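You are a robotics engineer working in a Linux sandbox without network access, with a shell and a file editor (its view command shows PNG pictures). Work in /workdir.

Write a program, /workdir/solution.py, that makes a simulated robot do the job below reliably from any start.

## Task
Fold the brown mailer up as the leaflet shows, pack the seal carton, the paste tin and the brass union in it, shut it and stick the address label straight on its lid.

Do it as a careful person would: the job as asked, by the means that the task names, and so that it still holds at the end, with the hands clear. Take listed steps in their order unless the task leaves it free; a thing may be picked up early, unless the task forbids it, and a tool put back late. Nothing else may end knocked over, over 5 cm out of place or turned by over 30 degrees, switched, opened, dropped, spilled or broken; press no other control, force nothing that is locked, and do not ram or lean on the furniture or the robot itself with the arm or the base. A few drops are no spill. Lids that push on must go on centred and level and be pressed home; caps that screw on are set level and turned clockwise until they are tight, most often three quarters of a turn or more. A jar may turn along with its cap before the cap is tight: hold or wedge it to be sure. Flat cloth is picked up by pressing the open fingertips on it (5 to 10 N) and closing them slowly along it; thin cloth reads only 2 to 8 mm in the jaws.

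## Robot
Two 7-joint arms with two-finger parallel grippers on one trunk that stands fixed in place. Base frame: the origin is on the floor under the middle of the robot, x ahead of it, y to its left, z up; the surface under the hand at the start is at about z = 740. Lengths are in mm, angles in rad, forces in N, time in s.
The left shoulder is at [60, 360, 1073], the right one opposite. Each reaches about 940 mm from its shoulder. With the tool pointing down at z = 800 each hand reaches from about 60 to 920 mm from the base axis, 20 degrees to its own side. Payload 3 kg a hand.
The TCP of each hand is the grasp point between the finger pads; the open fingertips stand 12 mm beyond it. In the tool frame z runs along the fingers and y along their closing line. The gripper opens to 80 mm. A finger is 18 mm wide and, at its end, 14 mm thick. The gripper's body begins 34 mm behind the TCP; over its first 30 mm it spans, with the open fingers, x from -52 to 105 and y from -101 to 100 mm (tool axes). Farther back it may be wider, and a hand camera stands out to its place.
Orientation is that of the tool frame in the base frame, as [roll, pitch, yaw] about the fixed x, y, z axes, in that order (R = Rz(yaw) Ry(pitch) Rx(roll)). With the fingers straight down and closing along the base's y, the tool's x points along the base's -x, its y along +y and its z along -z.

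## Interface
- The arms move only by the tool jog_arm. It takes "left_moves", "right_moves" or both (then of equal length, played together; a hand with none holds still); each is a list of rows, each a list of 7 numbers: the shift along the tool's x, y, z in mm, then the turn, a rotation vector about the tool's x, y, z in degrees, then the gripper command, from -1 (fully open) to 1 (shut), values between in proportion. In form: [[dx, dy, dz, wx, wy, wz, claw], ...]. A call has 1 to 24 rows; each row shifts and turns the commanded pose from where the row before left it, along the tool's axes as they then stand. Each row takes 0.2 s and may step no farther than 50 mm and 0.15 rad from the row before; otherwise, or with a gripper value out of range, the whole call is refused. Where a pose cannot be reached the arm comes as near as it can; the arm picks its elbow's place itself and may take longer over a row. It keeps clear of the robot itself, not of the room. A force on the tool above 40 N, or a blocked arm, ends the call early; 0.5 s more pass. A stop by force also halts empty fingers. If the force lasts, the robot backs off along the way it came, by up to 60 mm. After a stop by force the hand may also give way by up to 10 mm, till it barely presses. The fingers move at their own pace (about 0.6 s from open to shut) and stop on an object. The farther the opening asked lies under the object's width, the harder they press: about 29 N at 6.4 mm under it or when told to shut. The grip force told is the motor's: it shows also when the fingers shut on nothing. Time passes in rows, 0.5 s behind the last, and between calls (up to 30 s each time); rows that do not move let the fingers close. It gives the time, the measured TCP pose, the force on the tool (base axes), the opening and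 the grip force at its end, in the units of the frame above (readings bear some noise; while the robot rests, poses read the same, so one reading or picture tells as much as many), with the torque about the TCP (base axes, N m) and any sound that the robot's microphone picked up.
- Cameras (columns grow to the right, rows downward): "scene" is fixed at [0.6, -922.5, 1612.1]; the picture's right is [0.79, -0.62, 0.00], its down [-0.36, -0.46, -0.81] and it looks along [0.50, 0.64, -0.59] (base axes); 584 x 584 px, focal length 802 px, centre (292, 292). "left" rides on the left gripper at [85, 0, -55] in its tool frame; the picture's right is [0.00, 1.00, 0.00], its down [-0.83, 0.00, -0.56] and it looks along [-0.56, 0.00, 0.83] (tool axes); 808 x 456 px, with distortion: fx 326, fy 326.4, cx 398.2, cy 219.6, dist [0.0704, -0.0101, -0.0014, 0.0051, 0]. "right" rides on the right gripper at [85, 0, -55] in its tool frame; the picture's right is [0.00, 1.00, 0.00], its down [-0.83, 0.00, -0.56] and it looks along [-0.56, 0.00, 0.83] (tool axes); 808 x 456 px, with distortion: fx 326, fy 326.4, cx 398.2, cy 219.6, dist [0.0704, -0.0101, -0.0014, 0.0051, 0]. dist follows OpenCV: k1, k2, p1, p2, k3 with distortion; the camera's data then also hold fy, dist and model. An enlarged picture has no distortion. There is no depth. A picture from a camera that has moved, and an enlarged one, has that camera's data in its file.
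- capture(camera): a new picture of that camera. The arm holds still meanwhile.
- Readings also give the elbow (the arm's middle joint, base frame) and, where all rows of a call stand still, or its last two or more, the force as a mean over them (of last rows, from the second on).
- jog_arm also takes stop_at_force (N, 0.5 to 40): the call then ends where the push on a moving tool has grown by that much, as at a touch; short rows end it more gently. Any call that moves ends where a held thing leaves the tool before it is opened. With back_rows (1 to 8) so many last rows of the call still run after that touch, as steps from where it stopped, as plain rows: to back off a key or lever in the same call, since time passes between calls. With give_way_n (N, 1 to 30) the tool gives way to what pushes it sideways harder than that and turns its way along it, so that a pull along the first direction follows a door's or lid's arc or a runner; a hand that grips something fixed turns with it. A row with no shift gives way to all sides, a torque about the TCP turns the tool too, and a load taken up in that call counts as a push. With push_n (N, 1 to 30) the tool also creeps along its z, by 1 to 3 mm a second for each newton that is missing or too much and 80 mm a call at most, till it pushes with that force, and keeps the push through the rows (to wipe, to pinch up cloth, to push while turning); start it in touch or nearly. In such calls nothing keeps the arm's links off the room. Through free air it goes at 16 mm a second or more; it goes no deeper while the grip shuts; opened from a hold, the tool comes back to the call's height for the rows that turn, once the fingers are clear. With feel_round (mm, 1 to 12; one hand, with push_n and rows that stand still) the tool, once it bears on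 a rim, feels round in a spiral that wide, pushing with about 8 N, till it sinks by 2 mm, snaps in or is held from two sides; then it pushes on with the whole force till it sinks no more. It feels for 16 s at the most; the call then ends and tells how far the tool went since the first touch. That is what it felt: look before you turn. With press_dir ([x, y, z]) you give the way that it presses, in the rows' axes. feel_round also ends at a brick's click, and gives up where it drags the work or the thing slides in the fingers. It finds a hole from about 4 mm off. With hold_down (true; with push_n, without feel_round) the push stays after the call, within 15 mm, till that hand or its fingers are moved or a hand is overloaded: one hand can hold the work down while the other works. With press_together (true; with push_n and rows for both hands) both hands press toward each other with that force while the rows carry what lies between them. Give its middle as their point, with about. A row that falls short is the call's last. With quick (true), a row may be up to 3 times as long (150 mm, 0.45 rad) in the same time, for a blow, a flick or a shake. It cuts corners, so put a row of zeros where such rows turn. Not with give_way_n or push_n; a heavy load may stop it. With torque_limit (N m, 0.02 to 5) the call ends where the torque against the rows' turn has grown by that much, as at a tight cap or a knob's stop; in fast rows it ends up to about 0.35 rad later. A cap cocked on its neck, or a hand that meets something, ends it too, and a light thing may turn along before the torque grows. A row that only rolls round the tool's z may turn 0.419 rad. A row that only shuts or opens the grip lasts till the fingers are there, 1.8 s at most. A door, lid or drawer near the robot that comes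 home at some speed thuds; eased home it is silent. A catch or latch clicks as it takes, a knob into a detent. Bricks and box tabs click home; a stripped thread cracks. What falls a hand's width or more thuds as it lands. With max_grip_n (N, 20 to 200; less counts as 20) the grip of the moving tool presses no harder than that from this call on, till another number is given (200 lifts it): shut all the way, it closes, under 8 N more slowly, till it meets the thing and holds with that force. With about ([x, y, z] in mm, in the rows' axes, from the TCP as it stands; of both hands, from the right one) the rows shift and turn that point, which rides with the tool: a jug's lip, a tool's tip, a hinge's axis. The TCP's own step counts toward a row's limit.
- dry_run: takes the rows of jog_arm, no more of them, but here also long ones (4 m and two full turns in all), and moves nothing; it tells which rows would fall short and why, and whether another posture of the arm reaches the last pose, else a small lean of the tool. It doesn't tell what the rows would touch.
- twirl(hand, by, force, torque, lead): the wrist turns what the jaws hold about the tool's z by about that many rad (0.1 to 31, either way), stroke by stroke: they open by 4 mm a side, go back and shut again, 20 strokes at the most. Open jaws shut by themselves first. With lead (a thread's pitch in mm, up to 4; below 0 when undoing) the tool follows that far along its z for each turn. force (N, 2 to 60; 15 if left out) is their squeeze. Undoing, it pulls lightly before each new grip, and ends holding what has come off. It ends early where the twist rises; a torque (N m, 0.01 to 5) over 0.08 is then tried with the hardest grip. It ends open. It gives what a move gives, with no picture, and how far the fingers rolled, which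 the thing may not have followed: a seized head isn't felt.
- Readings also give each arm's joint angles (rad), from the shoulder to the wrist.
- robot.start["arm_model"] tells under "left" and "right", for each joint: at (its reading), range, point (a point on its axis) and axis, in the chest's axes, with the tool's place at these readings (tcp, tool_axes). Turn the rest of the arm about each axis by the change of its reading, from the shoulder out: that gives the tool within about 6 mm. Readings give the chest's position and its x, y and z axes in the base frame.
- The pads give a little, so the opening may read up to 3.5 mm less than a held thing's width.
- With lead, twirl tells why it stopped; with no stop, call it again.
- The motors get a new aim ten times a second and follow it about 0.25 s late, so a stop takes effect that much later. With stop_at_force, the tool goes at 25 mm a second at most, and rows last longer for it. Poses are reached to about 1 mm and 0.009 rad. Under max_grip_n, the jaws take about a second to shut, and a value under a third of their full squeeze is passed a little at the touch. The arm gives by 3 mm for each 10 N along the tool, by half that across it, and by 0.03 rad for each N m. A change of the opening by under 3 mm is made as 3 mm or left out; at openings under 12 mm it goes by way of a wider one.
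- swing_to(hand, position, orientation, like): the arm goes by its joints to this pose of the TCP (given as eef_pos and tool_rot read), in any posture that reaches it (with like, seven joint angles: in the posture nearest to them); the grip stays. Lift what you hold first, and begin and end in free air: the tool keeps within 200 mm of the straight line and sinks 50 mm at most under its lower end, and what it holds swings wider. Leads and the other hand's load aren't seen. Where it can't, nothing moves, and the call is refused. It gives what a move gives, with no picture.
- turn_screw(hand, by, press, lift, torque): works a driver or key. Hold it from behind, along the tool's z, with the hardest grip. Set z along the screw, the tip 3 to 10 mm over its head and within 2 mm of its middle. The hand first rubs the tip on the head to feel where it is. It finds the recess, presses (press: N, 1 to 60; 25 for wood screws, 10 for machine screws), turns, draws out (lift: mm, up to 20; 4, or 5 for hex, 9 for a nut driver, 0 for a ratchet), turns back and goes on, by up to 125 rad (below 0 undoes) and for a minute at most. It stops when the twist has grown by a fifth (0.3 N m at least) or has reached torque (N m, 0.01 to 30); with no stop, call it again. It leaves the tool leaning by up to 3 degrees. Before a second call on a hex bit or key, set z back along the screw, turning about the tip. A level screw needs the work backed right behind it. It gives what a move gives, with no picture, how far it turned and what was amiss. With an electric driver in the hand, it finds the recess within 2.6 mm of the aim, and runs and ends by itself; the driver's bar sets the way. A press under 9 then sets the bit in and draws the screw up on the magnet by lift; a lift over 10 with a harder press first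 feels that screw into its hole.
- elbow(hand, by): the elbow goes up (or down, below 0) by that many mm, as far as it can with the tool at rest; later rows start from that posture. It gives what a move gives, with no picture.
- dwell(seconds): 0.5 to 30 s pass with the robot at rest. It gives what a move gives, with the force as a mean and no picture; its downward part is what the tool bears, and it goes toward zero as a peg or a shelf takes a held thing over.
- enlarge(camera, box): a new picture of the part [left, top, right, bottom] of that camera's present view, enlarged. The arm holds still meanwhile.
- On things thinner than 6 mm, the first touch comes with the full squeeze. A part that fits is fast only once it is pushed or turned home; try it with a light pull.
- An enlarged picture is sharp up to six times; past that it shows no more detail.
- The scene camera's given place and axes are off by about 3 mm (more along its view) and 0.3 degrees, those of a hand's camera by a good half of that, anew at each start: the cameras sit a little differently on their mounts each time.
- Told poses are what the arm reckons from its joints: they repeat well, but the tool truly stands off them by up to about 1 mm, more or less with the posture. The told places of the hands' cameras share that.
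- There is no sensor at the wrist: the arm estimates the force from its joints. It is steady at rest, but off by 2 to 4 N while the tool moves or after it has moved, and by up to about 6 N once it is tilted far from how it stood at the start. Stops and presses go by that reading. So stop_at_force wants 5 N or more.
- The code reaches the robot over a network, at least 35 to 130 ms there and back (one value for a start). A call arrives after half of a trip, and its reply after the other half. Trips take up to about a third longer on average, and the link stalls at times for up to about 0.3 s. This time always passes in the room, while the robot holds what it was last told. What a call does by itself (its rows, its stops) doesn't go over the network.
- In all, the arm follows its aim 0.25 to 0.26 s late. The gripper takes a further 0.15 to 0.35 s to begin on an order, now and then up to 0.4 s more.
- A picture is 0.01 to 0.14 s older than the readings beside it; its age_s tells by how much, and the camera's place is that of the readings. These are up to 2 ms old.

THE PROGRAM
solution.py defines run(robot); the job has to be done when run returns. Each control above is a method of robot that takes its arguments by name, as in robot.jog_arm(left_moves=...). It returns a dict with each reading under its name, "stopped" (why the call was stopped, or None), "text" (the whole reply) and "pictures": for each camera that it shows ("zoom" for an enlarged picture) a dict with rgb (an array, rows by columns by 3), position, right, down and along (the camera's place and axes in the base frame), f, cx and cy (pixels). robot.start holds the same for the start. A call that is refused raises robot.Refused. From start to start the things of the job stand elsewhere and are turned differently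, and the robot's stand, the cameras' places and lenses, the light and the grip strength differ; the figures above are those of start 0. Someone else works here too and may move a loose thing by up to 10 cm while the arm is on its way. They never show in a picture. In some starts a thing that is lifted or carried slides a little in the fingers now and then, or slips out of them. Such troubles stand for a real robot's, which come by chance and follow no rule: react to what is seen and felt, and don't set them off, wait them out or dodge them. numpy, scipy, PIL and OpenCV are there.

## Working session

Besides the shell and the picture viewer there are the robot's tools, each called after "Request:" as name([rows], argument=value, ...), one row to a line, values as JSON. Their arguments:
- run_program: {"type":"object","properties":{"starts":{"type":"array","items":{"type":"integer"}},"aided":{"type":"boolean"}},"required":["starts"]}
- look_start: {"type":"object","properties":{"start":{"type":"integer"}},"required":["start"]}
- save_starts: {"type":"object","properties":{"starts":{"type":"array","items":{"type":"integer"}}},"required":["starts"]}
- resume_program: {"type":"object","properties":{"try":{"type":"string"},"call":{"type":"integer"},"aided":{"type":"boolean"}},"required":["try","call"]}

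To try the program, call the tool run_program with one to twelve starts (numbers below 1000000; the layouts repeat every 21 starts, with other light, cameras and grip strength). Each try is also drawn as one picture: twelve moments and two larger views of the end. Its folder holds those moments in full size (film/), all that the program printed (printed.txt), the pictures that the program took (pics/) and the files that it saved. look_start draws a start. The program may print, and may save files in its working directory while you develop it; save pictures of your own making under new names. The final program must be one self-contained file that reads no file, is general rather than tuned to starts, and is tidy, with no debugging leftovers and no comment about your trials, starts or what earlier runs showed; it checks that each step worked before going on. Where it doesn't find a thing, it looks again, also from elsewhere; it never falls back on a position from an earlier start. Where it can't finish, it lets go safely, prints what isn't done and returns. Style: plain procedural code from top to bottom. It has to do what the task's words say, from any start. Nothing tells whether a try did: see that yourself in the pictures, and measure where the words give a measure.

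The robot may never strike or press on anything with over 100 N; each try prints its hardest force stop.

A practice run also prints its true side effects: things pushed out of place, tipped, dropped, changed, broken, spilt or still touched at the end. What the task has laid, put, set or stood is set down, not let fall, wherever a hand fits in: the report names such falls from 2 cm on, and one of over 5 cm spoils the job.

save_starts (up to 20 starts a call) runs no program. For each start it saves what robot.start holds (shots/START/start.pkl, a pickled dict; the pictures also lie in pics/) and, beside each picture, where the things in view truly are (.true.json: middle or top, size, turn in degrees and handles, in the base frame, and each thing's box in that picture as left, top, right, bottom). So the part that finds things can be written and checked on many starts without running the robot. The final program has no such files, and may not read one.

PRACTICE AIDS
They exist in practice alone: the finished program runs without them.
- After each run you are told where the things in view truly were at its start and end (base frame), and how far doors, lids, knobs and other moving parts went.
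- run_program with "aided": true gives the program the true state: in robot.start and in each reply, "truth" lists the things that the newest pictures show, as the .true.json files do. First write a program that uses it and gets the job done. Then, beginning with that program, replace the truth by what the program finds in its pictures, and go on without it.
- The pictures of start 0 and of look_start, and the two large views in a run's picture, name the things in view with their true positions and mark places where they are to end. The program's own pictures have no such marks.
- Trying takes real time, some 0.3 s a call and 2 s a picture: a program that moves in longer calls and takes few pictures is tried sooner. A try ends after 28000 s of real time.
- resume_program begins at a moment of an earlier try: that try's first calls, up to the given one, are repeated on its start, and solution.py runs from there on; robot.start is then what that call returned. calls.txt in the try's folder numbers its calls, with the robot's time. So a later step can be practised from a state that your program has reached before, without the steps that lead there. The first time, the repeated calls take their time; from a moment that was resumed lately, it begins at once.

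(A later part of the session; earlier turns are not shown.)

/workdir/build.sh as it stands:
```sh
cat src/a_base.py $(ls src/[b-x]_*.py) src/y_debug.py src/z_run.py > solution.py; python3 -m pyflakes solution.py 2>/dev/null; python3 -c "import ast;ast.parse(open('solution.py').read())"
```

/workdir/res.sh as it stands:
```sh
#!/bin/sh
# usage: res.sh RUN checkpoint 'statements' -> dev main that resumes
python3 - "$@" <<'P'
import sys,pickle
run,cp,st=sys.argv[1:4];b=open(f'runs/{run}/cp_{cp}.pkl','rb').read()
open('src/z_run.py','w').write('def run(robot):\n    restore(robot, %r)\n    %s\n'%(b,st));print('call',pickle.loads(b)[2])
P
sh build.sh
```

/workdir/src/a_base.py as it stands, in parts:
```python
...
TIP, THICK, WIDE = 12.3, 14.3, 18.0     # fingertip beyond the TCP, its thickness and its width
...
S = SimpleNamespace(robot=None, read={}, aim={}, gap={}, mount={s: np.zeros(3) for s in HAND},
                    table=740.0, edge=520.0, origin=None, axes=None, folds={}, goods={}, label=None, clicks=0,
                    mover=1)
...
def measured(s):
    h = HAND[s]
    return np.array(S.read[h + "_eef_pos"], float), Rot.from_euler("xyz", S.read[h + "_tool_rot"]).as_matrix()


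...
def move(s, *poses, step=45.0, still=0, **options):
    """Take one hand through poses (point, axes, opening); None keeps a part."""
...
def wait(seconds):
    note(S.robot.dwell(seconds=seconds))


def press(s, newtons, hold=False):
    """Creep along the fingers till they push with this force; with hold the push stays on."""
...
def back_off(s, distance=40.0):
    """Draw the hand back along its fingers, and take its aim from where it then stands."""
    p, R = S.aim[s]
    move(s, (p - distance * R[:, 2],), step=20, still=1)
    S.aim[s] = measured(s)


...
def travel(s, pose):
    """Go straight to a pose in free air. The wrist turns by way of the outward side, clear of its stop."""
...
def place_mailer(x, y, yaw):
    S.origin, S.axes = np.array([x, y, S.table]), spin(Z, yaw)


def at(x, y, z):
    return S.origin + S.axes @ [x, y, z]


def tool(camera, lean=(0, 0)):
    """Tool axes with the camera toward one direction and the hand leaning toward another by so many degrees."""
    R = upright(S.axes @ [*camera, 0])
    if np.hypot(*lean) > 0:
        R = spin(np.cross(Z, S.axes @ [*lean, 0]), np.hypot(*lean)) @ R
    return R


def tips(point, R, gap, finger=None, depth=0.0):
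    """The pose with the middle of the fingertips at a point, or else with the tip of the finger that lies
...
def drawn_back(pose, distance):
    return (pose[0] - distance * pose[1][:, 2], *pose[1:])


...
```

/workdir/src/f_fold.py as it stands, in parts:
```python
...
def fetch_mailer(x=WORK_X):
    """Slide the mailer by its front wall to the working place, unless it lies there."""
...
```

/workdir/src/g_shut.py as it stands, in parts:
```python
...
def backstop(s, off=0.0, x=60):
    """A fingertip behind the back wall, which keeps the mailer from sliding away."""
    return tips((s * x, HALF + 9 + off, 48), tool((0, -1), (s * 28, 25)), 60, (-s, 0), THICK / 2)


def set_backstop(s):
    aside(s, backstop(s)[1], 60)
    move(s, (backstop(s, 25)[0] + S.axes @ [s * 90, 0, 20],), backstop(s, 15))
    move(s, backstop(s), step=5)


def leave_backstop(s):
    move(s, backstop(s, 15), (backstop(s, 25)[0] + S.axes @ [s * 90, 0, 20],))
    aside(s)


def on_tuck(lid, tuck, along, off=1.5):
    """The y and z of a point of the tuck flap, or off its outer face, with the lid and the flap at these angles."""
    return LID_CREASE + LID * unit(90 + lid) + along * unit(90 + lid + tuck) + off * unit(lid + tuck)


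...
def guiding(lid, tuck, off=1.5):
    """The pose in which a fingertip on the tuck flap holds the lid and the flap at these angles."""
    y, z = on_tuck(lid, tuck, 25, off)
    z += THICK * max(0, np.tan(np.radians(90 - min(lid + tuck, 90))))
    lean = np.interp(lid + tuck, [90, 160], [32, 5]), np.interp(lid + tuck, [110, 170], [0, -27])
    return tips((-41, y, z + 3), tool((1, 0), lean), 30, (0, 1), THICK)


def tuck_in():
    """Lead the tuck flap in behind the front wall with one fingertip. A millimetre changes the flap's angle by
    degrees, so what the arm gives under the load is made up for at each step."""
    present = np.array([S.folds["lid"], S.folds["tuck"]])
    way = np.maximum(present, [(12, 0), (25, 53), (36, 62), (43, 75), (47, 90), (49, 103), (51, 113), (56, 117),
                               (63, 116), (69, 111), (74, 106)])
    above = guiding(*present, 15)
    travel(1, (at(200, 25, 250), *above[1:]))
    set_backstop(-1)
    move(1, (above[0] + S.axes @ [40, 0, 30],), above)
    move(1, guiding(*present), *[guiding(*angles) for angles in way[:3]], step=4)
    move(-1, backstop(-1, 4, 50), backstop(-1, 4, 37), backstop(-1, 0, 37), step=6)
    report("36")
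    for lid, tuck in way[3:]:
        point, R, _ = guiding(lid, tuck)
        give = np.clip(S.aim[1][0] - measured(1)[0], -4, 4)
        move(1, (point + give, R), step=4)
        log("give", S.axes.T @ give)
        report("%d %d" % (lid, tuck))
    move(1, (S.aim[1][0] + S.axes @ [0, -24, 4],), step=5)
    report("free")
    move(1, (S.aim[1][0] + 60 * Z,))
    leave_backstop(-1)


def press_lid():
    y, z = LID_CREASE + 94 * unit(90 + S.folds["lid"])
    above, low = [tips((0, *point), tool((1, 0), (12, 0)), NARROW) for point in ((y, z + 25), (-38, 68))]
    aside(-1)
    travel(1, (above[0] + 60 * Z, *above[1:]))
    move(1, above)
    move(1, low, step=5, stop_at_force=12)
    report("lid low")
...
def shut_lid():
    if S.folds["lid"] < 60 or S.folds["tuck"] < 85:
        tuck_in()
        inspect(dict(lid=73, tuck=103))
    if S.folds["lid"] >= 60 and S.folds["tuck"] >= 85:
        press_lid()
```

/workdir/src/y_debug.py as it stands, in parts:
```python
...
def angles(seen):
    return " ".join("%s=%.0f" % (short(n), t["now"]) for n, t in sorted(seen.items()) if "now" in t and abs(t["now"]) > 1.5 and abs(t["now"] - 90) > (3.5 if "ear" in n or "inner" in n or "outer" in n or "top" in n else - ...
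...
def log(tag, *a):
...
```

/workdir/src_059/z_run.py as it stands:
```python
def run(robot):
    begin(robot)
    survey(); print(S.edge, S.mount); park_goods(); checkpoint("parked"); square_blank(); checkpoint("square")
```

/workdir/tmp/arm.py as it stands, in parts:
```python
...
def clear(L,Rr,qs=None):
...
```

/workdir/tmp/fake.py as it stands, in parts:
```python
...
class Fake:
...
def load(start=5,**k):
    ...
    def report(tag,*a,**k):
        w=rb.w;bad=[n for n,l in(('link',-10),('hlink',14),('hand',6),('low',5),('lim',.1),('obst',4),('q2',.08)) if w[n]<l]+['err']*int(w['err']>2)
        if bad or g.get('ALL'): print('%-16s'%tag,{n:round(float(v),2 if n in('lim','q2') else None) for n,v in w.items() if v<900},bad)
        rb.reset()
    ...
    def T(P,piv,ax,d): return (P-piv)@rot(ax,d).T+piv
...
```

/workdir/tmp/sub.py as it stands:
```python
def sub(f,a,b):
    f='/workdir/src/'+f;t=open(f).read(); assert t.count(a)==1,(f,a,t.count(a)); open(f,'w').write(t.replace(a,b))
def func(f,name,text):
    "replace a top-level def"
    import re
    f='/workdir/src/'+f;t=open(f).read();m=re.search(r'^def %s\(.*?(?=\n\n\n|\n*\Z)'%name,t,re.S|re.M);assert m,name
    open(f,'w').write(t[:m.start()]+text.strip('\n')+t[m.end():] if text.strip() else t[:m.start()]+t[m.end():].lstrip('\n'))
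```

```bash
cd /workdir; cat src/f_fold.py; cat tmp/t10.py; ls runs | tail -5
```

```text
# ---------------------------------------------------------------- folding

FRONT_CREASE, BACK_CREASE = (0, -HALF, 1.5), (0, HALF, 1.5)
CARD = 0.8, 6.0                         # what the jaws read with one thickness of card between them


def fold_front():
    """Take the overhanging front wall by its faces, start the back crease with it, then stand it up."""
    def held(angle, gap=0.0):
        return swung((at(62, -HALF, 54.5), tool((1, 0)), gap), FRONT_CREASE, X, 90 - angle)

    present = max(S.folds.get("front", 0), 0)
    fork = (held(present)[0] + 3 * held(present)[1][:, 2], held(max(present, 20))[1], 30)
    aside(1, tool((1, 0)), 30)
    aside(-1, tool((0, 1)), 14)
    touch(-1, tips((-66, 74, 8), tool((0, 1), (-14, 12)), 14), 12, hold=True)
    report("held")
    move(1, (at(110, -115, 110),), (at(62, -135, 60), held(55)[1]), drawn_back(fork, 40))
    move(1, fork, step=10)
    move(1, held(max(present, 20), 14), step=6, still=1)
    bite(1, *CARD)
    report("fork")
    move(1, *[held(a) for a in np.linspace(max(present, 20), 20, 6)])
    move(1, *[swung(held(20), BACK_CREASE, X, -a) for a in range(5, 56, 5)])
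    wait(3)
    report("base up")
    move(1, *[swung(held(20), BACK_CREASE, X, -a) for a in range(50, 24, -5)])
    back_off(-1, 110)
    aside(-1)
    move(1, *[swung(held(20), BACK_CREASE, X, -a) for a in range(20, -1, -5)])
    report("base down")
    move(1, *[held(a) for a in range(27, 119, 7)])
    wait(5)
    report("front up")
    move(1, *[held(a) for a in range(112, 69, -7)])
    jaws(1, 40)
    back_off(1, 90)
    aside(1)
    report("front rest")


def fold_back():
    """Push the lid over toward the front till the back wall is folded far enough to stand by itself."""
    def behind(radius, angle, gap=OPEN, lean=10):
        y, z = np.array([HALF, 1.5]) + radius * unit(angle) + 1.5 * unit(angle - 90)
        return tips((-20, y, z), tool((-1, 0), (0, lean)), gap, (0, -1), THICK)

    fetch_mailer(min(S.edge + 72, 532))
    aside(-1)
    touch(1, tips((180, 0, 14), tool((1, 0), (20, 0)), 70), 14, hold=True)
    start = behind(222, 10, NARROW, -3)
    travel(-1, (start[0] + 130 * Z, *start[1:]))
    move(-1, start)
    report("behind")
    move(-1, *[behind(205, a, NARROW, -3) for a in (14, 20, 26, 32, 40)], step=12)
    report("40")
    move(-1, *[behind(200, a, NARROW, 0) for a in (48, 56, 64, 72, 80)], step=15)
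    over = [(197, 90), (195, 100), (195, 110), (195, 120), (195, 128), (190, 135), (150, 138), (100, 139), (52, 139)]
    move(-1, *[behind(r, a, gap) for (r, a), gap in zip(over, (20, 35, 50, 65) + (OPEN,) * 5)], step=15)
    report("139")
    move(-1, behind(47, 152), step=2)
    wait(10)
    report("overfold")
    move(-1, behind(52, 139), step=4)
    move(-1, *[behind(*o) for o in over[::-1]], behind(195, 80), behind(200, 70), step=15)
    back_off(-1, 70)
    move(-1, (at(-200, 100, 270),))
    aside(-1)
    back_off(1, 100)
    report("back rest")


def wall_hold(s, gap=0.0, lean=25):
    """The pose in which a hand holds the upright front wall, leaning away from the other hand."""
    return at(s * (27 + lean), -HALF, 42 + lean / 8), tool((s, 0), (s * lean, 0)), gap


def take_front_wall(s, lean=25):
    """Grip the front wall, stand it upright and hold the mailer down by it."""
    grip = swung(wall_hold(s, 64, lean), FRONT_CREASE, X, 90 - np.clip(S.folds["front"], 79, 90))
    aside(-s)
    aside(s, grip[1], 64)
    high = drawn_back(grip, 70)
    move(s, (high[0] - 25 * S.axes[:, 1],), (drawn_back(grip, 30)[0] - 12 * S.axes[:, 1],))
    move(s, grip, step=12)
    bite(s, *CARD)
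    move(s, wall_hold(s, 0, lean), step=4)
    move(s, (S.aim[s][0] - 2 * Z,), step=1.5)
    report("wall taken")


def leave_front_wall(s):
    jaws(s, 40)
    move(s, (drawn_back(S.aim[s], 70)[0] - 12 * S.axes[:, 1],), step=20)
    aside(s)


def fetch_mailer(x=WORK_X):
    """Slide the mailer by its front wall to the working place, unless it lies there."""
    for _ in range(4):
        if np.linalg.norm(S.origin[:2] - (x, WORK_Y)) < 16 and abs(wrap(heading(S.axes[:, 0]) + 90)) < 5:
            return
        try:
            take_front_wall(1, 0)
            place_mailer(x, WORK_Y, -90)
            move(1, (S.aim[1][0] + 4 * Z,), (wall_hold(1, 0, 0)[0] + 2 * Z, wall_hold(1, 0, 0)[1]), step=6)
            move(1, wall_hold(1, 0, 0), step=1.5)
            leave_front_wall(1)
        except Stopped:
            free_hands()
        inspect({name: S.folds.get(name, 0) for name in ("bottom", "front", "back", "lid")})
    raise Failed("the mailer could not be brought to the working place")


def around(hinge, radius, angle):
    """Where the middle of a fingertip stands when it pushes a flap to this angle: outward, and off its wall."""
    normal = unit(angle - 90)
    return np.array([hinge, 0]) + radius * unit(angle) + normal * (1.5 + np.abs(normal) @ [THICK / 2, WIDE / 2])


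def fold_front_ear(s):
    def pushing(angle):
        x, off = around(90, 33, angle)
        return tips((s * x, off - HALF, 31), tool((0, -1)), OPEN, (-s, 0), THICK / 2)

    aside(s, tool((0, -1)), OPEN)
    move(s, drawn_back(pushing(-25), 70), pushing(-25))
    move(s, *[pushing(a) for a in range(-10, 161, 10)], step=8)
    wait(8)
    report("front ear")
    move(s, *[pushing(a) for a in range(150, 59, -15)], step=10)
    back_off(s, 70)
    report("front ear rest")


def fold_back_ear(s):
    """The wing above the ear bars the way round, so the ear is first pulled forward from the side."""
    def pulling(x, off):
        return tips((s * x, HALF - off, 14), tool((s, 0), (s * 30, 0)), OPEN, (0, 1))

    def pushing(angle):
        x, off = around(90, 33, angle)
        wall = np.interp(angle, [90, 160], [86, 66])
        y, z = np.array([HALF, 1.5]) + 24 * unit(180 - wall) * [-1, 1] + off * unit(90 + wall)
        return tips((s * x, y, z), tool((0, -1), (0, -25)), OPEN, (-s, 0), THICK / 2)

    aside(s, pulling(0, 0)[1], OPEN)
    move(s, drawn_back(pulling(170, -24), 70), pulling(170, -24))
    move(s, pulling(124, -24), pulling(124, 10), pulling(120, 25), pulling(113, 37), step=10)
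    wait(3)
    report("pulled")
    move(s, pulling(124, 20), pulling(170, 15), step=15)
    back_off(s, 80)
    aside(s, pushing(0)[1], OPEN)
    outside = (pushing(35)[0] + s * 35 * S.axes[:, 0], *pushing(35)[1:])
    move(s, drawn_back(outside, 60), outside)
    report("pull rest")
    move(s, *[pushing(a) for a in range(40, 161, 10)], step=8)
    wait(8)
    report("back ear")
    move(s, *[pushing(a) for a in range(150, 59, -15)], step=10)
    back_off(s, 80)
    report("back ear rest")


def fold_ears(s):
    fetch_mailer()
    take_front_wall(-s)
    if S.folds.get(HAND[s] + " front ear", 0) < 70:
        fold_front_ear(s)
    if S.folds.get(HAND[s] + " back ear", 0) < 70:
        fold_back_ear(s)
    aside(s)
    leave_front_wall(-s)


def on_flap(outer, over, along):
    """A point on the outer face of the inner side wall, with the outer wall at one angle and the inner wall
    turned over from it by another."""
    return (np.array([93.3, 1.5]) + 57.9 * unit(outer) + 6.9 * unit(outer + min(over, 90))
            + along * unit(outer + over) + 1.5 * unit(outer + over - 90))


def side_pose(s, point, gap, lean, finger, depth=0.0, y=-6):
    return tips((s * point[0], y, point[1]), tool((0, -1), (s * lean, 0)), gap, (s * finger, 0), depth)


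def raise_side(s):
    """Tip the blank by the held front wall, get a finger under the side flap and fold it up."""
    aside(s, side_pose(s, (0, 0), OPEN, 30, 1)[1], OPEN)
    hold = S.aim[-s][0]
    move(-s, (hold + S.axes @ [0, 4, 34],), step=6)
    report("tipped")
    move(s, side_pose(s, (250, 70), OPEN, 30, 1, y=-28), side_pose(s, (240, 12), OPEN, 30, 1, y=-28))
    move(s, side_pose(s, (203, 11), OPEN, 30, 1, y=-28), step=15)
    move(-s, (hold + 7 * Z,), step=6)
    move(-s, (hold,), step=1.5)
    report("under")
    up = ((20, 0, OPEN, 30), (32, 6, OPEN, 30), (45, 14, 60, 30), (58, 24, 40, 25), (70, 36, 35, 20))
    way = [side_pose(s, on_flap(a, b, 42), gap, lean, 1) for a, b, gap, lean in up]
    move(s, *way, step=10)
    report("side up")
    move(s, *way[::-1][:4], side_pose(s, (245, 55), OPEN, 30, 1), step=15)
    back_off(s, 80)
    report("side rest")


def stand_back_wall(s):
    def behind(y, z):
        return tips((s * 55, y, z), tool((0, -1)), OPEN, (-s, 0), THICK / 2)

    aside(s, tool((0, -1)), OPEN)
    move(s, (at(s * 280, -20, 250),), behind(165, 240), behind(165, 180))
    move(s, behind(100, 188), behind(47, 192), step=10)
    report("erect")
    move(s, behind(75, 192), step=10)
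    move(s, behind(75, 240), (at(s * 280, -20, 250),))


def close_side(s):
    """Roll the side flap over the ears, squeeze its tabs to their slots and press them home."""
    def inner(point, gap, lean):
        return side_pose(s, point, gap, lean, -1, THICK)

    clicks = S.clicks
    aside(s, inner((0, 0), 55, 22)[1], 55)
    move(s, inner((235, 110), 55, 22), inner((235, 40), 55, 22))
    move(s, *[inner(on_flap(a, b, 57) - [0, 14], 55, 22) for a, b in ((30, 0), (45, 5), (60, 8), (75, 10), (88, 12))],
         *[inner(on_flap(90, b, 46), 55, 22) for b in (30, 50, 65)], step=10)
    report("over")
    for over, lean, outside in ((78, 25, 102), (90, 25, 97), (100, 22, 95.5), (110, 19, 95.5), (120, 16, 95.5),
                                (135, 9, 95.5), (150, 0, 95.5)):
        point = on_flap(90, over, 37)
        move(s, side_pose(s, point, (outside - point[0]) / unit(lean)[0], lean, -1), step=6, still=1)
    report("150")
    move(s, side_pose(s, (96, 24), 26, -8, 1), step=6, still=2)
    move(s, (side_pose(s, (95, 24), 16, -8, 1)[0], None, 0), step=6, still=4)
    report("squeeze")
    for newtons in (18, 28):
        move(s, still=7, push_n=newtons, max_grip_n=20)
    report("squeeze 2")
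    move(s, (None, None, 30), still=3, max_grip_n=200)
    back_off(s, 70)
    top = tips((s * 88, -6, 70), tool((0, -1)), NARROW, (s, 0), THICK / 2)
    move(s, drawn_back(top, 25), still=3)
    move(s, top, step=8)
    for newtons in (10, 20) if S.clicks >= clicks + 2 else (10, 20, 27):
        press(s, newtons)
        report("top")
    wait(2)
    back_off(s, 35)
    move(s, (at(s * 150, -6, 130),))
    report("side done")


def fold_side(s):
    fetch_mailer()
    take_front_wall(-s, 32 if s > 0 else 25)
    raise_side(s)
    dev_look(s)
    if S.folds["back"] < 84:
        stand_back_wall(s)
    close_side(s)
    aside(s)
    leave_front_wall(-s)
from fake import *
import arm
g,rb=load(5);globals().update({k:v for k,v in g.items() if not k.startswith('__') and k not in('mailer','ik')})
place_mailer(560,150,-90)
def new(lid,tuck,gap,x,back=None,side=(32,5)):
    y,z=on_tuck(lid,tuck,25,1.5);z+=THICK*max(0,np.tan(np.radians(90-min(lid+tuck,90))))
    lean=np.interp(lid+tuck,[90,160],side),np.interp(lid+tuck,[110,170],[0,-27]) if back is None else back
    return tips((x,y,z+3),tool((1,0),lean),gap,(0,-1),0)
W=[(2,48),(25,53),(36,62),(43,75),(47,90),(51,113),(63,116),(74,106)]
def row(name,poses,bx):
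    out=[]
    for P,x in zip(poses,bx):
        c=arm.clear(backstop(-1,0,x),P);out.append('%d/%d/%d'%(c['link'],c['handlink'],c['hand']))
    print(name,*out)
row('old',[guiding(*w) for w in W],[60,60,37,37,37,37,37,37])
for x,bx,side in ((-41,37,(32,5)),(-41,50,(32,12)),(-30,50,(32,12)),(-25,45,(32,15)),(-35,60,(32,12))):
    row((x,bx,side),[new(*w,40,x,None,side) for w in W]+[new(74,106,40,x,b,side) for b in(-15,3)],[60,60]+[bx]*8)
066_start15
067_start15
068_start15
069_start15
070_start15
```

```bash
cd /workdir; ls src_054 src_059; grep -n "def shut_lid" -A45 src_054/*.py | cut -d- -f3- | head -80; cat runs/070_start15/printed.txt | tail -50
```

```text
src_054:
a_base.py
c_fold.py
d_goods.py
e_shut.py
f_label.py
y_debug.py
z_run.py

src_059:
a_base.py
b_see.py
c_find.py
d_goods.py
e_square.py
f_fold.py
g_shut.py
h_label.py
y_debug.py
z_run.py
src_054/e_shut.py:95:def shut_lid():
    start = guiding(0, 48)
    move(1, (start[0] + S.axes @ [40, 0, 30], *start[1:]), (start[0] + 12 * Z,))
    move(1, start, guiding(12, 50), guiding(25, 53), step=5)
    move(1, guiding(36, 62), step=4)
    move(-1, backstop(-1, 4, 50), backstop(-1, 4, 37), backstop(-1, 0, 37), step=6)
    report("36")
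    for lid, tuck in ((43, 75), (48, 90), (51, 103), (54, 112), (62, 113), (69, 110), (75, 105)):
        move(1, guiding(lid, tuck), step=4)
        report("%d %d" % (lid, tuck))
    wait(3)
    move(1, (S.aim[1][0] + S.axes @ [0, -22, 2],), step=5)
    report("free")
    top = tips((-10, -42, 120), tool((1, 0), (10, 0)), 30, (0, 1), THICK / 2)
    move(1, (S.aim[1][0] + 55 * Z,), top)
    report("above")
    move(1, (top[0] - 50 * Z,), step=6)
    report("lid low")
    press(1, 12)
    wait(10)
    report("lid pressed")
    back_off(1, 60)
    leave_backstop(-1)
    report("lid rest")
  bite t=1153 2.9
tuck           t=1165 b=89 Lwing=98 lid=3 Rwing=96 tuck flap=88 | d [-2. -0.  1.] -90.0 0 L [ 1. -1. -2.] R [-2. -1.  6.] o 60 3
tuck rest      t=1177 Lwing=98 lid=3 Rwing=96 tuck flap=50 | d [-3. -1.  1.] -90.0 0 L [ 1. -2. -2.] R [-0.  2.  2.] o 60 30
  mailer t=1188 [563. 142. -90.] err [ 1.3 -1.4  0. ] 0.93 lid=3/3 tuck flap=48/50
== tuck: call 703 t=1190 v52
36             t=1211 b=91 f=90 Lwing=98 lid=30 Rwing=96 tuck flap=76 | d [-1. -1.  1.] -90.0 0 L [ 0. -1. -2.] R [ 1. -0.  5.] o 60 30
  give t=1212 [ 0.7 -0.8 -0.1]
43 75          t=1212 b=91 f=90 Lwing=98 lid=39 Rwing=96 tuck flap=79 | d [-1.  1.  1.] -90.0 0 L [ 1. -0. -2.] R [ 0. -1.  7.] o 60 30
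  give t=1214 [ 0.8 -0.5 -0.6]
47 90          t=1214 b=91 f=90 Lwing=98 lid=43 Rwing=96 tuck flap=90 | d [-0.  1.  1.] -91.0 0 L [ 1.  1. -2.] R [-0. -2.  5.] o 60 29
  give t=1216 [ 0.4  0.  -1.9]
49 103         t=1216 b=91 f=90 Lwing=98 lid=45 Rwing=96 tuck flap=104 | d [-1. -0.  1.] -91.0 0 L [ 1.  2. -3.] R [ 1. -3.  6.] o 60 29
  give t=1217 [ 1.1  0.2 -0.9]
51 113         t=1217 b=91 f=90 Lwing=98 lid=46 Rwing=96 tuck flap=112 | d [-0.  1.  1.] -91.0 0 L [ 1.  3. -2.] R [-0. -2.  7.] o 60 30
  give t=1219 [ 0.7  0.4 -1.4]
56 117         t=1219 b=91 f=90 Lwing=98 lid=51 Rwing=96 tuck flap=116 | d [-0.  1.  1.] -91.0 0 L [ 1.  2. -2.] R [-1. -3.  6.] o 60 29
  give t=1220 [ 0.5  0.8 -1.4]
63 116         t=1220 b=91 f=90 Lwing=97 lid=58 Rwing=96 tuck flap=118 | d [-0.  1.  1.] -91.0 0 L [ 1.  2. -2.] R [-2. -3.  6.] o 60 29
  give t=1222 [ 0.6  0.5 -0.7]
69 111         t=1222 b=91 f=90 Lwing=97 lid=65 Rwing=96 tuck flap=113 | d [-0.  1.  1.] -91.0 0 L [ 1.  2. -2.] R [ 0. -1.  6.] o 60 29
  give t=1224 [ 0.9  0.6 -0.1]
74 106         t=1224 b=91 f=90 Lwing=97 lid=69 Rwing=96 tuck flap=110 | d [-0.  1.  1.] -91.0 0 L [ 1.  2. -3.] R [-1. -2.  6.] o 60 29
free           t=1226 b=91 f=90 Lwing=97 lid=59 Rwing=96 tuck flap=85 | d [-0. -0.  1.] -91.0 0 L [ 1. -0. -2.] R [0. 0. 4.] o 60 30
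  mailer t=1243 [563. 141. -91.] err [-0.5 -1.7  0.3] 0.87 lid=38/36 tuck flap=66/67
  mailer t=1252 [563. 141. -91.] err [-0.5 -2.2  0.3] 0.87 lid=39/36 tuck flap=65/67
== shut: call 766 t=1254 v56
```

```bash
cd /workdir; cat > tmp/e1.py <<'EOF'
from sub import *
f='../src/g_shut.py'
func(f,'guiding','''def guiding(lid, tuck, off=1.5, back=None):
    """The pose in which the near fingertip, on the tuck flap, holds the lid and the flap at these angles."""
    y, z = on_tuck(lid, tuck, 25, off)
    z += THICK * max(0, np.tan(np.radians(90 - min(lid + tuck, 90))))
    lean = np.interp(lid + tuck, [90, 160], [32, 12]), back or np.interp(lid + tuck, [110, 170], [0, -27])
    return tips((-30, y, z + 3), tool((1, 0), lean), 40, (0, -1))
''')
func(f,'tuck_in','''def tuck_in():
    """Lead the tuck flap in behind the front wall with the near finger, till the far one takes over the lid. A
    millimetre changes the flap's angle by degrees, so what the arm gives under the load is made up for."""
    def on_lid(y, z):
        return tips((-30, y, z), tool((1, 0), (12, -14)), 40, (0, 1))

    present = np.array([S.folds["lid"], S.folds["tuck"]])
    way = np.maximum(present, [(12, 0), (25, 53), (36, 62), (43, 75), (47, 90), (49, 103), (51, 113), (56, 117),
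                               (63, 116), (69, 111), (75, 105)])
    above = guiding(*present, 15)
    travel(1, (at(200, 25, 250), *above[1:]))
    set_backstop(-1)
    move(1, (above[0] + S.axes @ [40, 0, 30],), above)
    move(1, guiding(*present), *[guiding(*angles) for angles in way[:3]], step=4)
    move(-1, backstop(-1, 4, 55), backstop(-1, 0, 50), step=6)
    report("36")
    for point, R, _ in [guiding(*angles) for angles in way[3:]] + [guiding(*way[-1], back=-14)]:
        give = np.clip(S.aim[1][0] - measured(1)[0], -4, 4)
        move(1, (point + give, R), step=4)
        log("give", S.axes.T @ give)
        report("step")
    move(1, on_lid(-19, 77), step=4)
    report("taken over")
    move(1, on_lid(-28, 63), step=4)
    report("down")
    press(1, 12)
    wait(10)
    report("pressed")
    back_off(1, 60)
    report("free")
    leave_backstop(-1)
''')
func(f,'shut_lid','''def shut_lid():
    if S.folds["lid"] >= 65 and S.folds["tuck"] >= 85:
        press_lid()
    else:
        fetch_mailer()
        tuck_in()
''')
EOF
cd tmp; python3 e1.py; cd ..; ./res.sh 070_start15 tuck 'D.quiet=False; fold(shut_lid, dict(lid=90, tuck=90), dict(lid=84, tuck=75)); checkpoint("shut")'
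cd tmp; cat > t10.py <<'EOF'
from fake import *
import arm
g,rb=load(5);globals().update({k:v for k,v in g.items() if not k.startswith('__') and k not in('mailer','ik')})
place_mailer(560,150,-90)
W=[(2,48),(25,53),(36,62),(43,75),(47,90),(51,113),(63,116),(75,105)]
def row(name,poses,bx):
    out=[]
    for P,x in zip(poses,bx):
        c=arm.clear(backstop(-1,0,x),P);out.append('%d/%d/%d'%(c['link'],c['handlink'],c['hand']))
    print(name,*out)
ol=lambda y,z:tips((-30, y, z), tool((1, 0), (12, -14)), 40, (0, 1))
row('new',[guiding(*w) for w in W]+[guiding(75,105,back=-14),ol(-19,77),ol(-28,63),drawn_back(ol(-28,63),60)],[60,60]+[50]*10)
for P in [guiding(75,105),guiding(75,105,back=-14),ol(-19,77),ol(-28,63)]:
    p,R,g_=P
    print([ (S.axes.T@(p+TIP*R[:,2]+k*20*R[:,1]-S.origin)).round() for k in (1,-1)])
EOF
python3 t10.py
```

```text
call 703
new 75/21/31 70/51/45 59/57/29 53/55/26 54/51/34 60/49/47 73/62/47 83/75/43 61/63/15 67/67/26 79/79/29 82/73/70
[array([-30., -46.,  65.]), array([-28., -10.,  83.])]
[array([-30., -46.,  65.]), array([-29.,  -7.,  74.])]
[array([-31., -58.,  67.]), array([-30., -19.,  77.])]
[array([-31., -67.,  53.]), array([-30., -28.,  63.])]
```

```bash
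cd /workdir; sed -i 's/tool((1, 0), lean), 40, (0, -1))/tool((1, 0), lean), 44, (0, -1))/; s/tool((1, 0), (12, -14)), 40, (0, 1))/tool((1, 0), (12, -17)), 44, (0, 1))/; s/back=-14/back=-17/; s/(69, 111), (75, 105)\]/(69, 111), (73, 107)]/; s/on_lid(-19, 77)/on_lid(-17, 76)/' src/g_shut.py; ./res.sh 070_start15 tuck 'D.quiet=False; fold(shut_lid, dict(lid=90, tuck=90), dict(lid=84, tuck=75)); checkpoint("shut")'
```

```text
call 703
```

Request:
resume_program(try="070_start15", call=703, aided=true)

```text
start 15: the program ran to its end; ended at 1284 s after 86 calls; force stops 0; side effects: none; picture: runs/071_start15/film.png
truly, at the start (base frame, mm): brown mailer middle [652.0, -99.0, 741.0], turned -1.0 degrees; seal carton middle [858.0, 158.0, 748.0], turned 73.0 degrees; brown mailer inside top [652.0, -95.0, 743.0], turned -1.0 degrees; paste tin middle [510.0, 237.0, 748.0], turned 138.0 degrees; brass union middle [712.0, 218.0, 748.0], turned 166.0 degrees; address label middle [592.0, -377.0, 815.0], turned -62.0 degrees; label feeder middle [632.0, -355.0, 777.0], turned -62.0 degrees; brown mailer front wall middle [650.0, -181.0, 741.0], turned to 0.0 degrees (shut 90.0, open 0.0); brown mailer left front ear middle [537.0, -177.0, 741.0], turned to -0.0 degrees (shut 90.0, open 0.0); brown mailer tuck flap middle [658.0, 142.0, 741.0], turned to -0.0 degrees (shut 90.0, open 0.0); brown mailer left outer wall middle [529.0, -96.0, 741.0], turned to -0.0 degrees (shut 90.0, open 0.0); brown mailer left lid wing middle [553.0, 68.0, 741.0], turned to 0.0 degrees (shut 90.0, open 0.0); brown mailer left wall top middle [497.0, -95.0, 741.0], turned to 0.0 degrees (shut 90.0, open 0.0); brown mailer lid middle [656.0, 64.0, 741.0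], turned to -0.0 degrees (shut 90.0, open 0.0); brown mailer right front ear middle [763.0, -183.0, 741.0], turned to -0.0 degrees (shut 90.0, open 0.0); brown mailer left inner wall middle [465.0, -94.0, 741.0], turned to 0.0 degrees (shut 90.0, open 0.0)
truly, at the end (base frame, mm): address label middle [592.0, -377.0, 815.0], turned -62.0 degrees; brown mailer left wall top middle [557.0, 239.0, 800.0], turned to 89.9 degrees (shut 90.0, open 0.0); brown mailer right wall top middle [569.0, 59.0, 800.0], turned to 89.8 degrees (shut 90.0, open 0.0); brown mailer left outer wall middle [557.0, 243.0, 771.0], turned to 89.5 degrees (shut 90.0, open 0.0); brown mailer right outer wall middle [570.0, 56.0, 771.0], turned to 89.5 degrees (shut 90.0, open 0.0); brown mailer left lid wing middle [559.0, 228.0, 776.0], turned to 97.9 degrees (shut 90.0, open 0.0); brown mailer left inner wall middle [557.0, 235.0, 771.0], turned to 89.4 degrees (shut 90.0, open 0.0); brown mailer right lid wing middle [570.0, 70.0, 776.0], turned to 96.3 degrees (shut 90.0, open 0.0); brown mailer right inner wall middle [569.0, 63.0, 771.0], turned to 89.5 degrees (shut 90.0, open 0.0); brown mailer lid middle [564.0, 149.0, 797.0], turned to 91.5 degrees (shut 90.0, open 0.0); brown mailer back wall middle [616.0, 153.0, 771.0], turned to 91.1 degrees (shut 90.0, open 0.0); brown mailer front wall middle [509.0, 146.0, 770.0], turned to 89.4 degrees (shut 90.0, open 0.0); brown mailer tuck flap middle [512.0, 146.0, 769.0], turned to 88.0 degrees (shut 90.0, open 0.0); label feeder middle [632.0, -355.0, 777.0], turned -62.0 degrees
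truly, parts that move: brown mailer front wall turns from 90 (shut) to 0 (open) degrees: 0 at the start, 0 to 89.9 on the way, 89.4 at the end; brown mailer left front ear turns from 90 (shut) to 0 (open) degrees: -0 at the start, -0 to 89.5 on the way, 89.5 at the end; brown mailer tuck flap turns from 90 (shut) to 0 (open) degrees: -0 at the start, -0 to 115 on the way, 88 at the end; brown mailer left outer wall turns from 90 (shut) to 0 (open) degrees: -0 at the start, -0 to 89.5 on the way, 89.5 at the end; brown mailer left lid wing turns from 90 (shut) to 0 (open) degrees: 0 at the start, 0 to 98 on the way, 97.9 at the end; brown mailer left wall top turns from 90 (shut) to 0 (open) degrees: 0 at the start, 0 to 89.9 on the way, 89.9 at the end; brown mailer lid turns from 90 (shut) to 0 (open) degrees: -0 at the start, -0 to 91.5 on the way, 91.5 at the end; brown mailer right front ear turns from 90 (shut) to 0 (open) degrees: -0 at the start, -0 to 89.5 on the way, 89.5 at the end
36             t=1210 b=91 f=90 Lwing=98 lid=30 Rwing=96 tuck flap=77 | d [-2. -1.  1.] -89.0 0 L [-1. -2. -2.] R [-0.  0.  6.] o 60 44
  give t=1212 [ 0.3 -1.2 -0.6]
step           t=1212 b=91 f=90 Lwing=98 lid=39 Rwing=96 tuck flap=81 | d [-2.  1.  1.] -90.0 0 L [-1. -1. -2.] R [ 0. -1.  6.] o 60 45
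  give t=1213 [ 0.2 -0.5 -0.5]
step           t=1213 b=91 f=90 Lwing=98 lid=43 Rwing=96 tuck flap=92 | d [-3.  2.  1.] -89.0 0 L [-1.  0. -2.] R [ 1. -2.  7.] o 60 45
  give t=1214 [ 0.9 -0.3 -1. ]
step           t=1214 b=91 f=90 Lwing=98 lid=45 Rwing=96 tuck flap=102 | d [-3.  3.  1.] -88.0 0 L [-1.  1. -2.] R [-0. -2.  6.] o 60 45
  give t=1216 [ 0.8  0.5 -0.7]
step           t=1216 b=91 f=90 Lwing=98 lid=46 Rwing=96 tuck flap=110 | d [-3.  4.  1.] -87.0 0 L [-1.  1. -2.] R [-0. -2.  5.] o 60 45
  give t=1217 [ 1.   0.3 -1.2]
step           t=1217 b=91 f=90 Lwing=98 lid=42 Rwing=96 tuck flap=114 | d [-3.  4.  1.] -87.0 0 L [-1.  0. -2.] R [-1. -2.  6.] o 60 45
  give t=1219 [ 0.7  0.5 -0.6]
step           t=1219 b=91 f=90 Lwing=98 lid=50 Rwing=96 tuck flap=115 | d [-3.  4.  1.] -87.0 0 L [-1. -0. -2.] R [-1. -1.  6.] o 60 45
  give t=1220 [ 0.4 -0.6 -0.7]
step           t=1220 b=91 f=90 Lwing=98 lid=59 Rwing=96 tuck flap=111 | d [-3.  4.  1.] -87.0 0 L [-1. -1. -2.] R [-0. -0.  6.] o 60 45
  give t=1222 [ 0.4 -0.7 -0.8]
step           t=1222 b=91 f=90 Lwing=98 lid=64 Rwing=96 tuck flap=108 | d [-4.  4.  1.] -87.0 0 L [-1. -0. -1.] R [-1. -2.  7.] o 60 45
  give t=1223 [ 0.9 -0.6 -1.3]
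step           t=1223 b=91 f=90 Lwing=98 lid=71 Rwing=96 tuck flap=104 | d [-4.  5.  1.] -86.0 0 L [ 0.  0. -2.] R [-1. -5.  8.] o 60 45
  !! right t=1225 stopped in row 4 (right hand): the held thing left the tool; the commanded pose is now the err [ 4.6 -0.4  0.9] [] [ 1.1  0.7 -0.2  1.8  0.2  0.2 -0.8]
  mailer t=1251 [561. 145. -87.] err [-0.8 -2.2 -0.5] 0.96 lid=78/76 tuck flap=90/101
lid low        t=1259 b=91 f=90 Lwing=98 lid=85 Rwing=96 tuck flap=94 | d [-2.  2.  1.] -86.0 0 L [ 2. -0. -2.] R [-1. -0.  5.] o 78 6
lid pressed    t=1272 b=91 f=89 Lwing=98 lid=92 Rwing=96 tuck flap=88 | d [-4.  2.  1.] -86.0 0 L [ 2. -0. -2.] R [-1. -1.  6.] o 78 6
lid rest       t=1274 b=91 f=89 Lwing=98 lid=92 Rwing=96 tuck flap=88 | d [-4.  2.  1.] -86.0 0 L [ 2. -1. -2.] R [-2.  2.  1.] o 78 6
  mailer t=1283 [563. 147. -87.] err [ 0.2 -1.6 -0.8] 0.94 lid=90/92 tuck flap=90/88
== shut: call 789 t=1284 v56
```

```bash
cd /workdir; python3 - <<'E'
import json,glob
f=sorted(glob.glob('shots/0/pics/*.true.json')+glob.glob('shots/0/*.true.json')); print(f)
for t in json.load(open(f[-1])) if isinstance(json.load(open(f[-1])),list) else json.load(open(f[-1])).get('things',[]):
    if 'label' in t['name'] or t['name'] in('brown mailer','brown mailer lid'): print(t)
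E
```

```text
['shots/0/pics/000_left.true.json', 'shots/0/pics/000_right.true.json', 'shots/0/pics/000_scene.true.json']
{'name': 'brown mailer', 'centre': [615.0, 38.0, 741.0], 'size': [186.0, 107.0, 3.0], 'yaw': 151.0, 'tilt': 0, 'foot_top_z': [740.0, 743.0], 'box': [170, 292, 281, 340]}
{'name': 'address label', 'centre': [790.0, -362.0, 815.0], 'size': [54.0, 74.0, 0.0], 'yaw': -81.0, 'tilt': 0, 'foot_top_z': [815.0, 816.0], 'box': [440, 339, 496, 378]}
{'name': 'brown mailer lid', 'centre': [535.0, -105.0, 741.0], 'moves': 'turns', 'axis': [-0.87, 0.49, 0.0], 'pivot': [560.0, -60.0, 741.0], 'now': -0.0, 'shut_open': [90.0, 0.0], 'box': [182, 350, 291, 405]}
{'name': 'label feeder', 'centre': [835.0, -355.0, 777.0], 'size': [120.0, 118.0, 75.0], 'yaw': -81.0, 'tilt': 0, 'foot_top_z': [740.0, 815.0], 'box': [430, 313, 536, 413]}
```

View /workdir/start0/pics/000_scene.png

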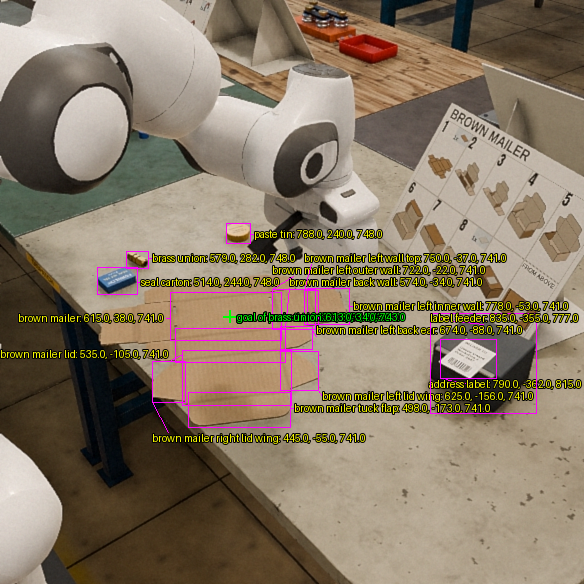

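View /workdir/runs/054_start5/film.png

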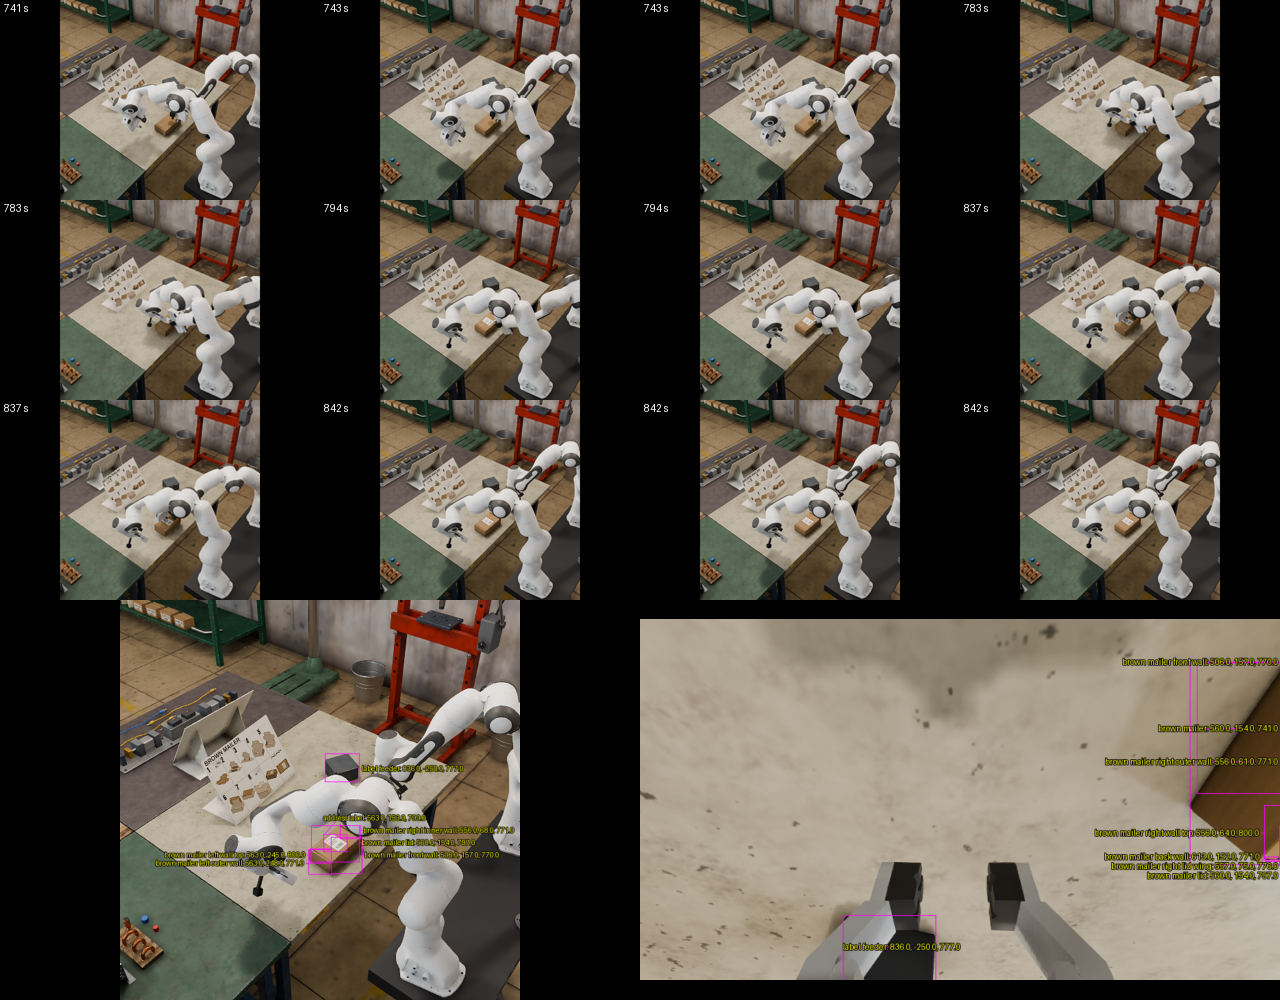

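```bash
cd /workdir; cat > tmp/lf.py <<'EOF'
import cv2,numpy as np
ims=[]
for s in range(0,21):
    im=cv2.imread(f'shots/{s}/pics/000_scene.png'); im=cv2.resize(im,(292,292),interpolation=cv2.INTER_AREA); cv2.putText(im,str(s),(3,14),0,0.5,(0,255,255),1); ims.append(im)
ims+= [ims[0]*0]*3
cv2.imwrite('tmp/a.png',np.vstack([np.hstack(ims[i:i+6]) for i in range(0,24,6)]))
EOF
python3 tmp/lf.py; ls pics | head; ls runs/001* runs/002* | head -30
```

```text
ls: cannot access 'runs/001*': No such file or directory
ls: cannot access 'runs/002*': No such file or directory
```

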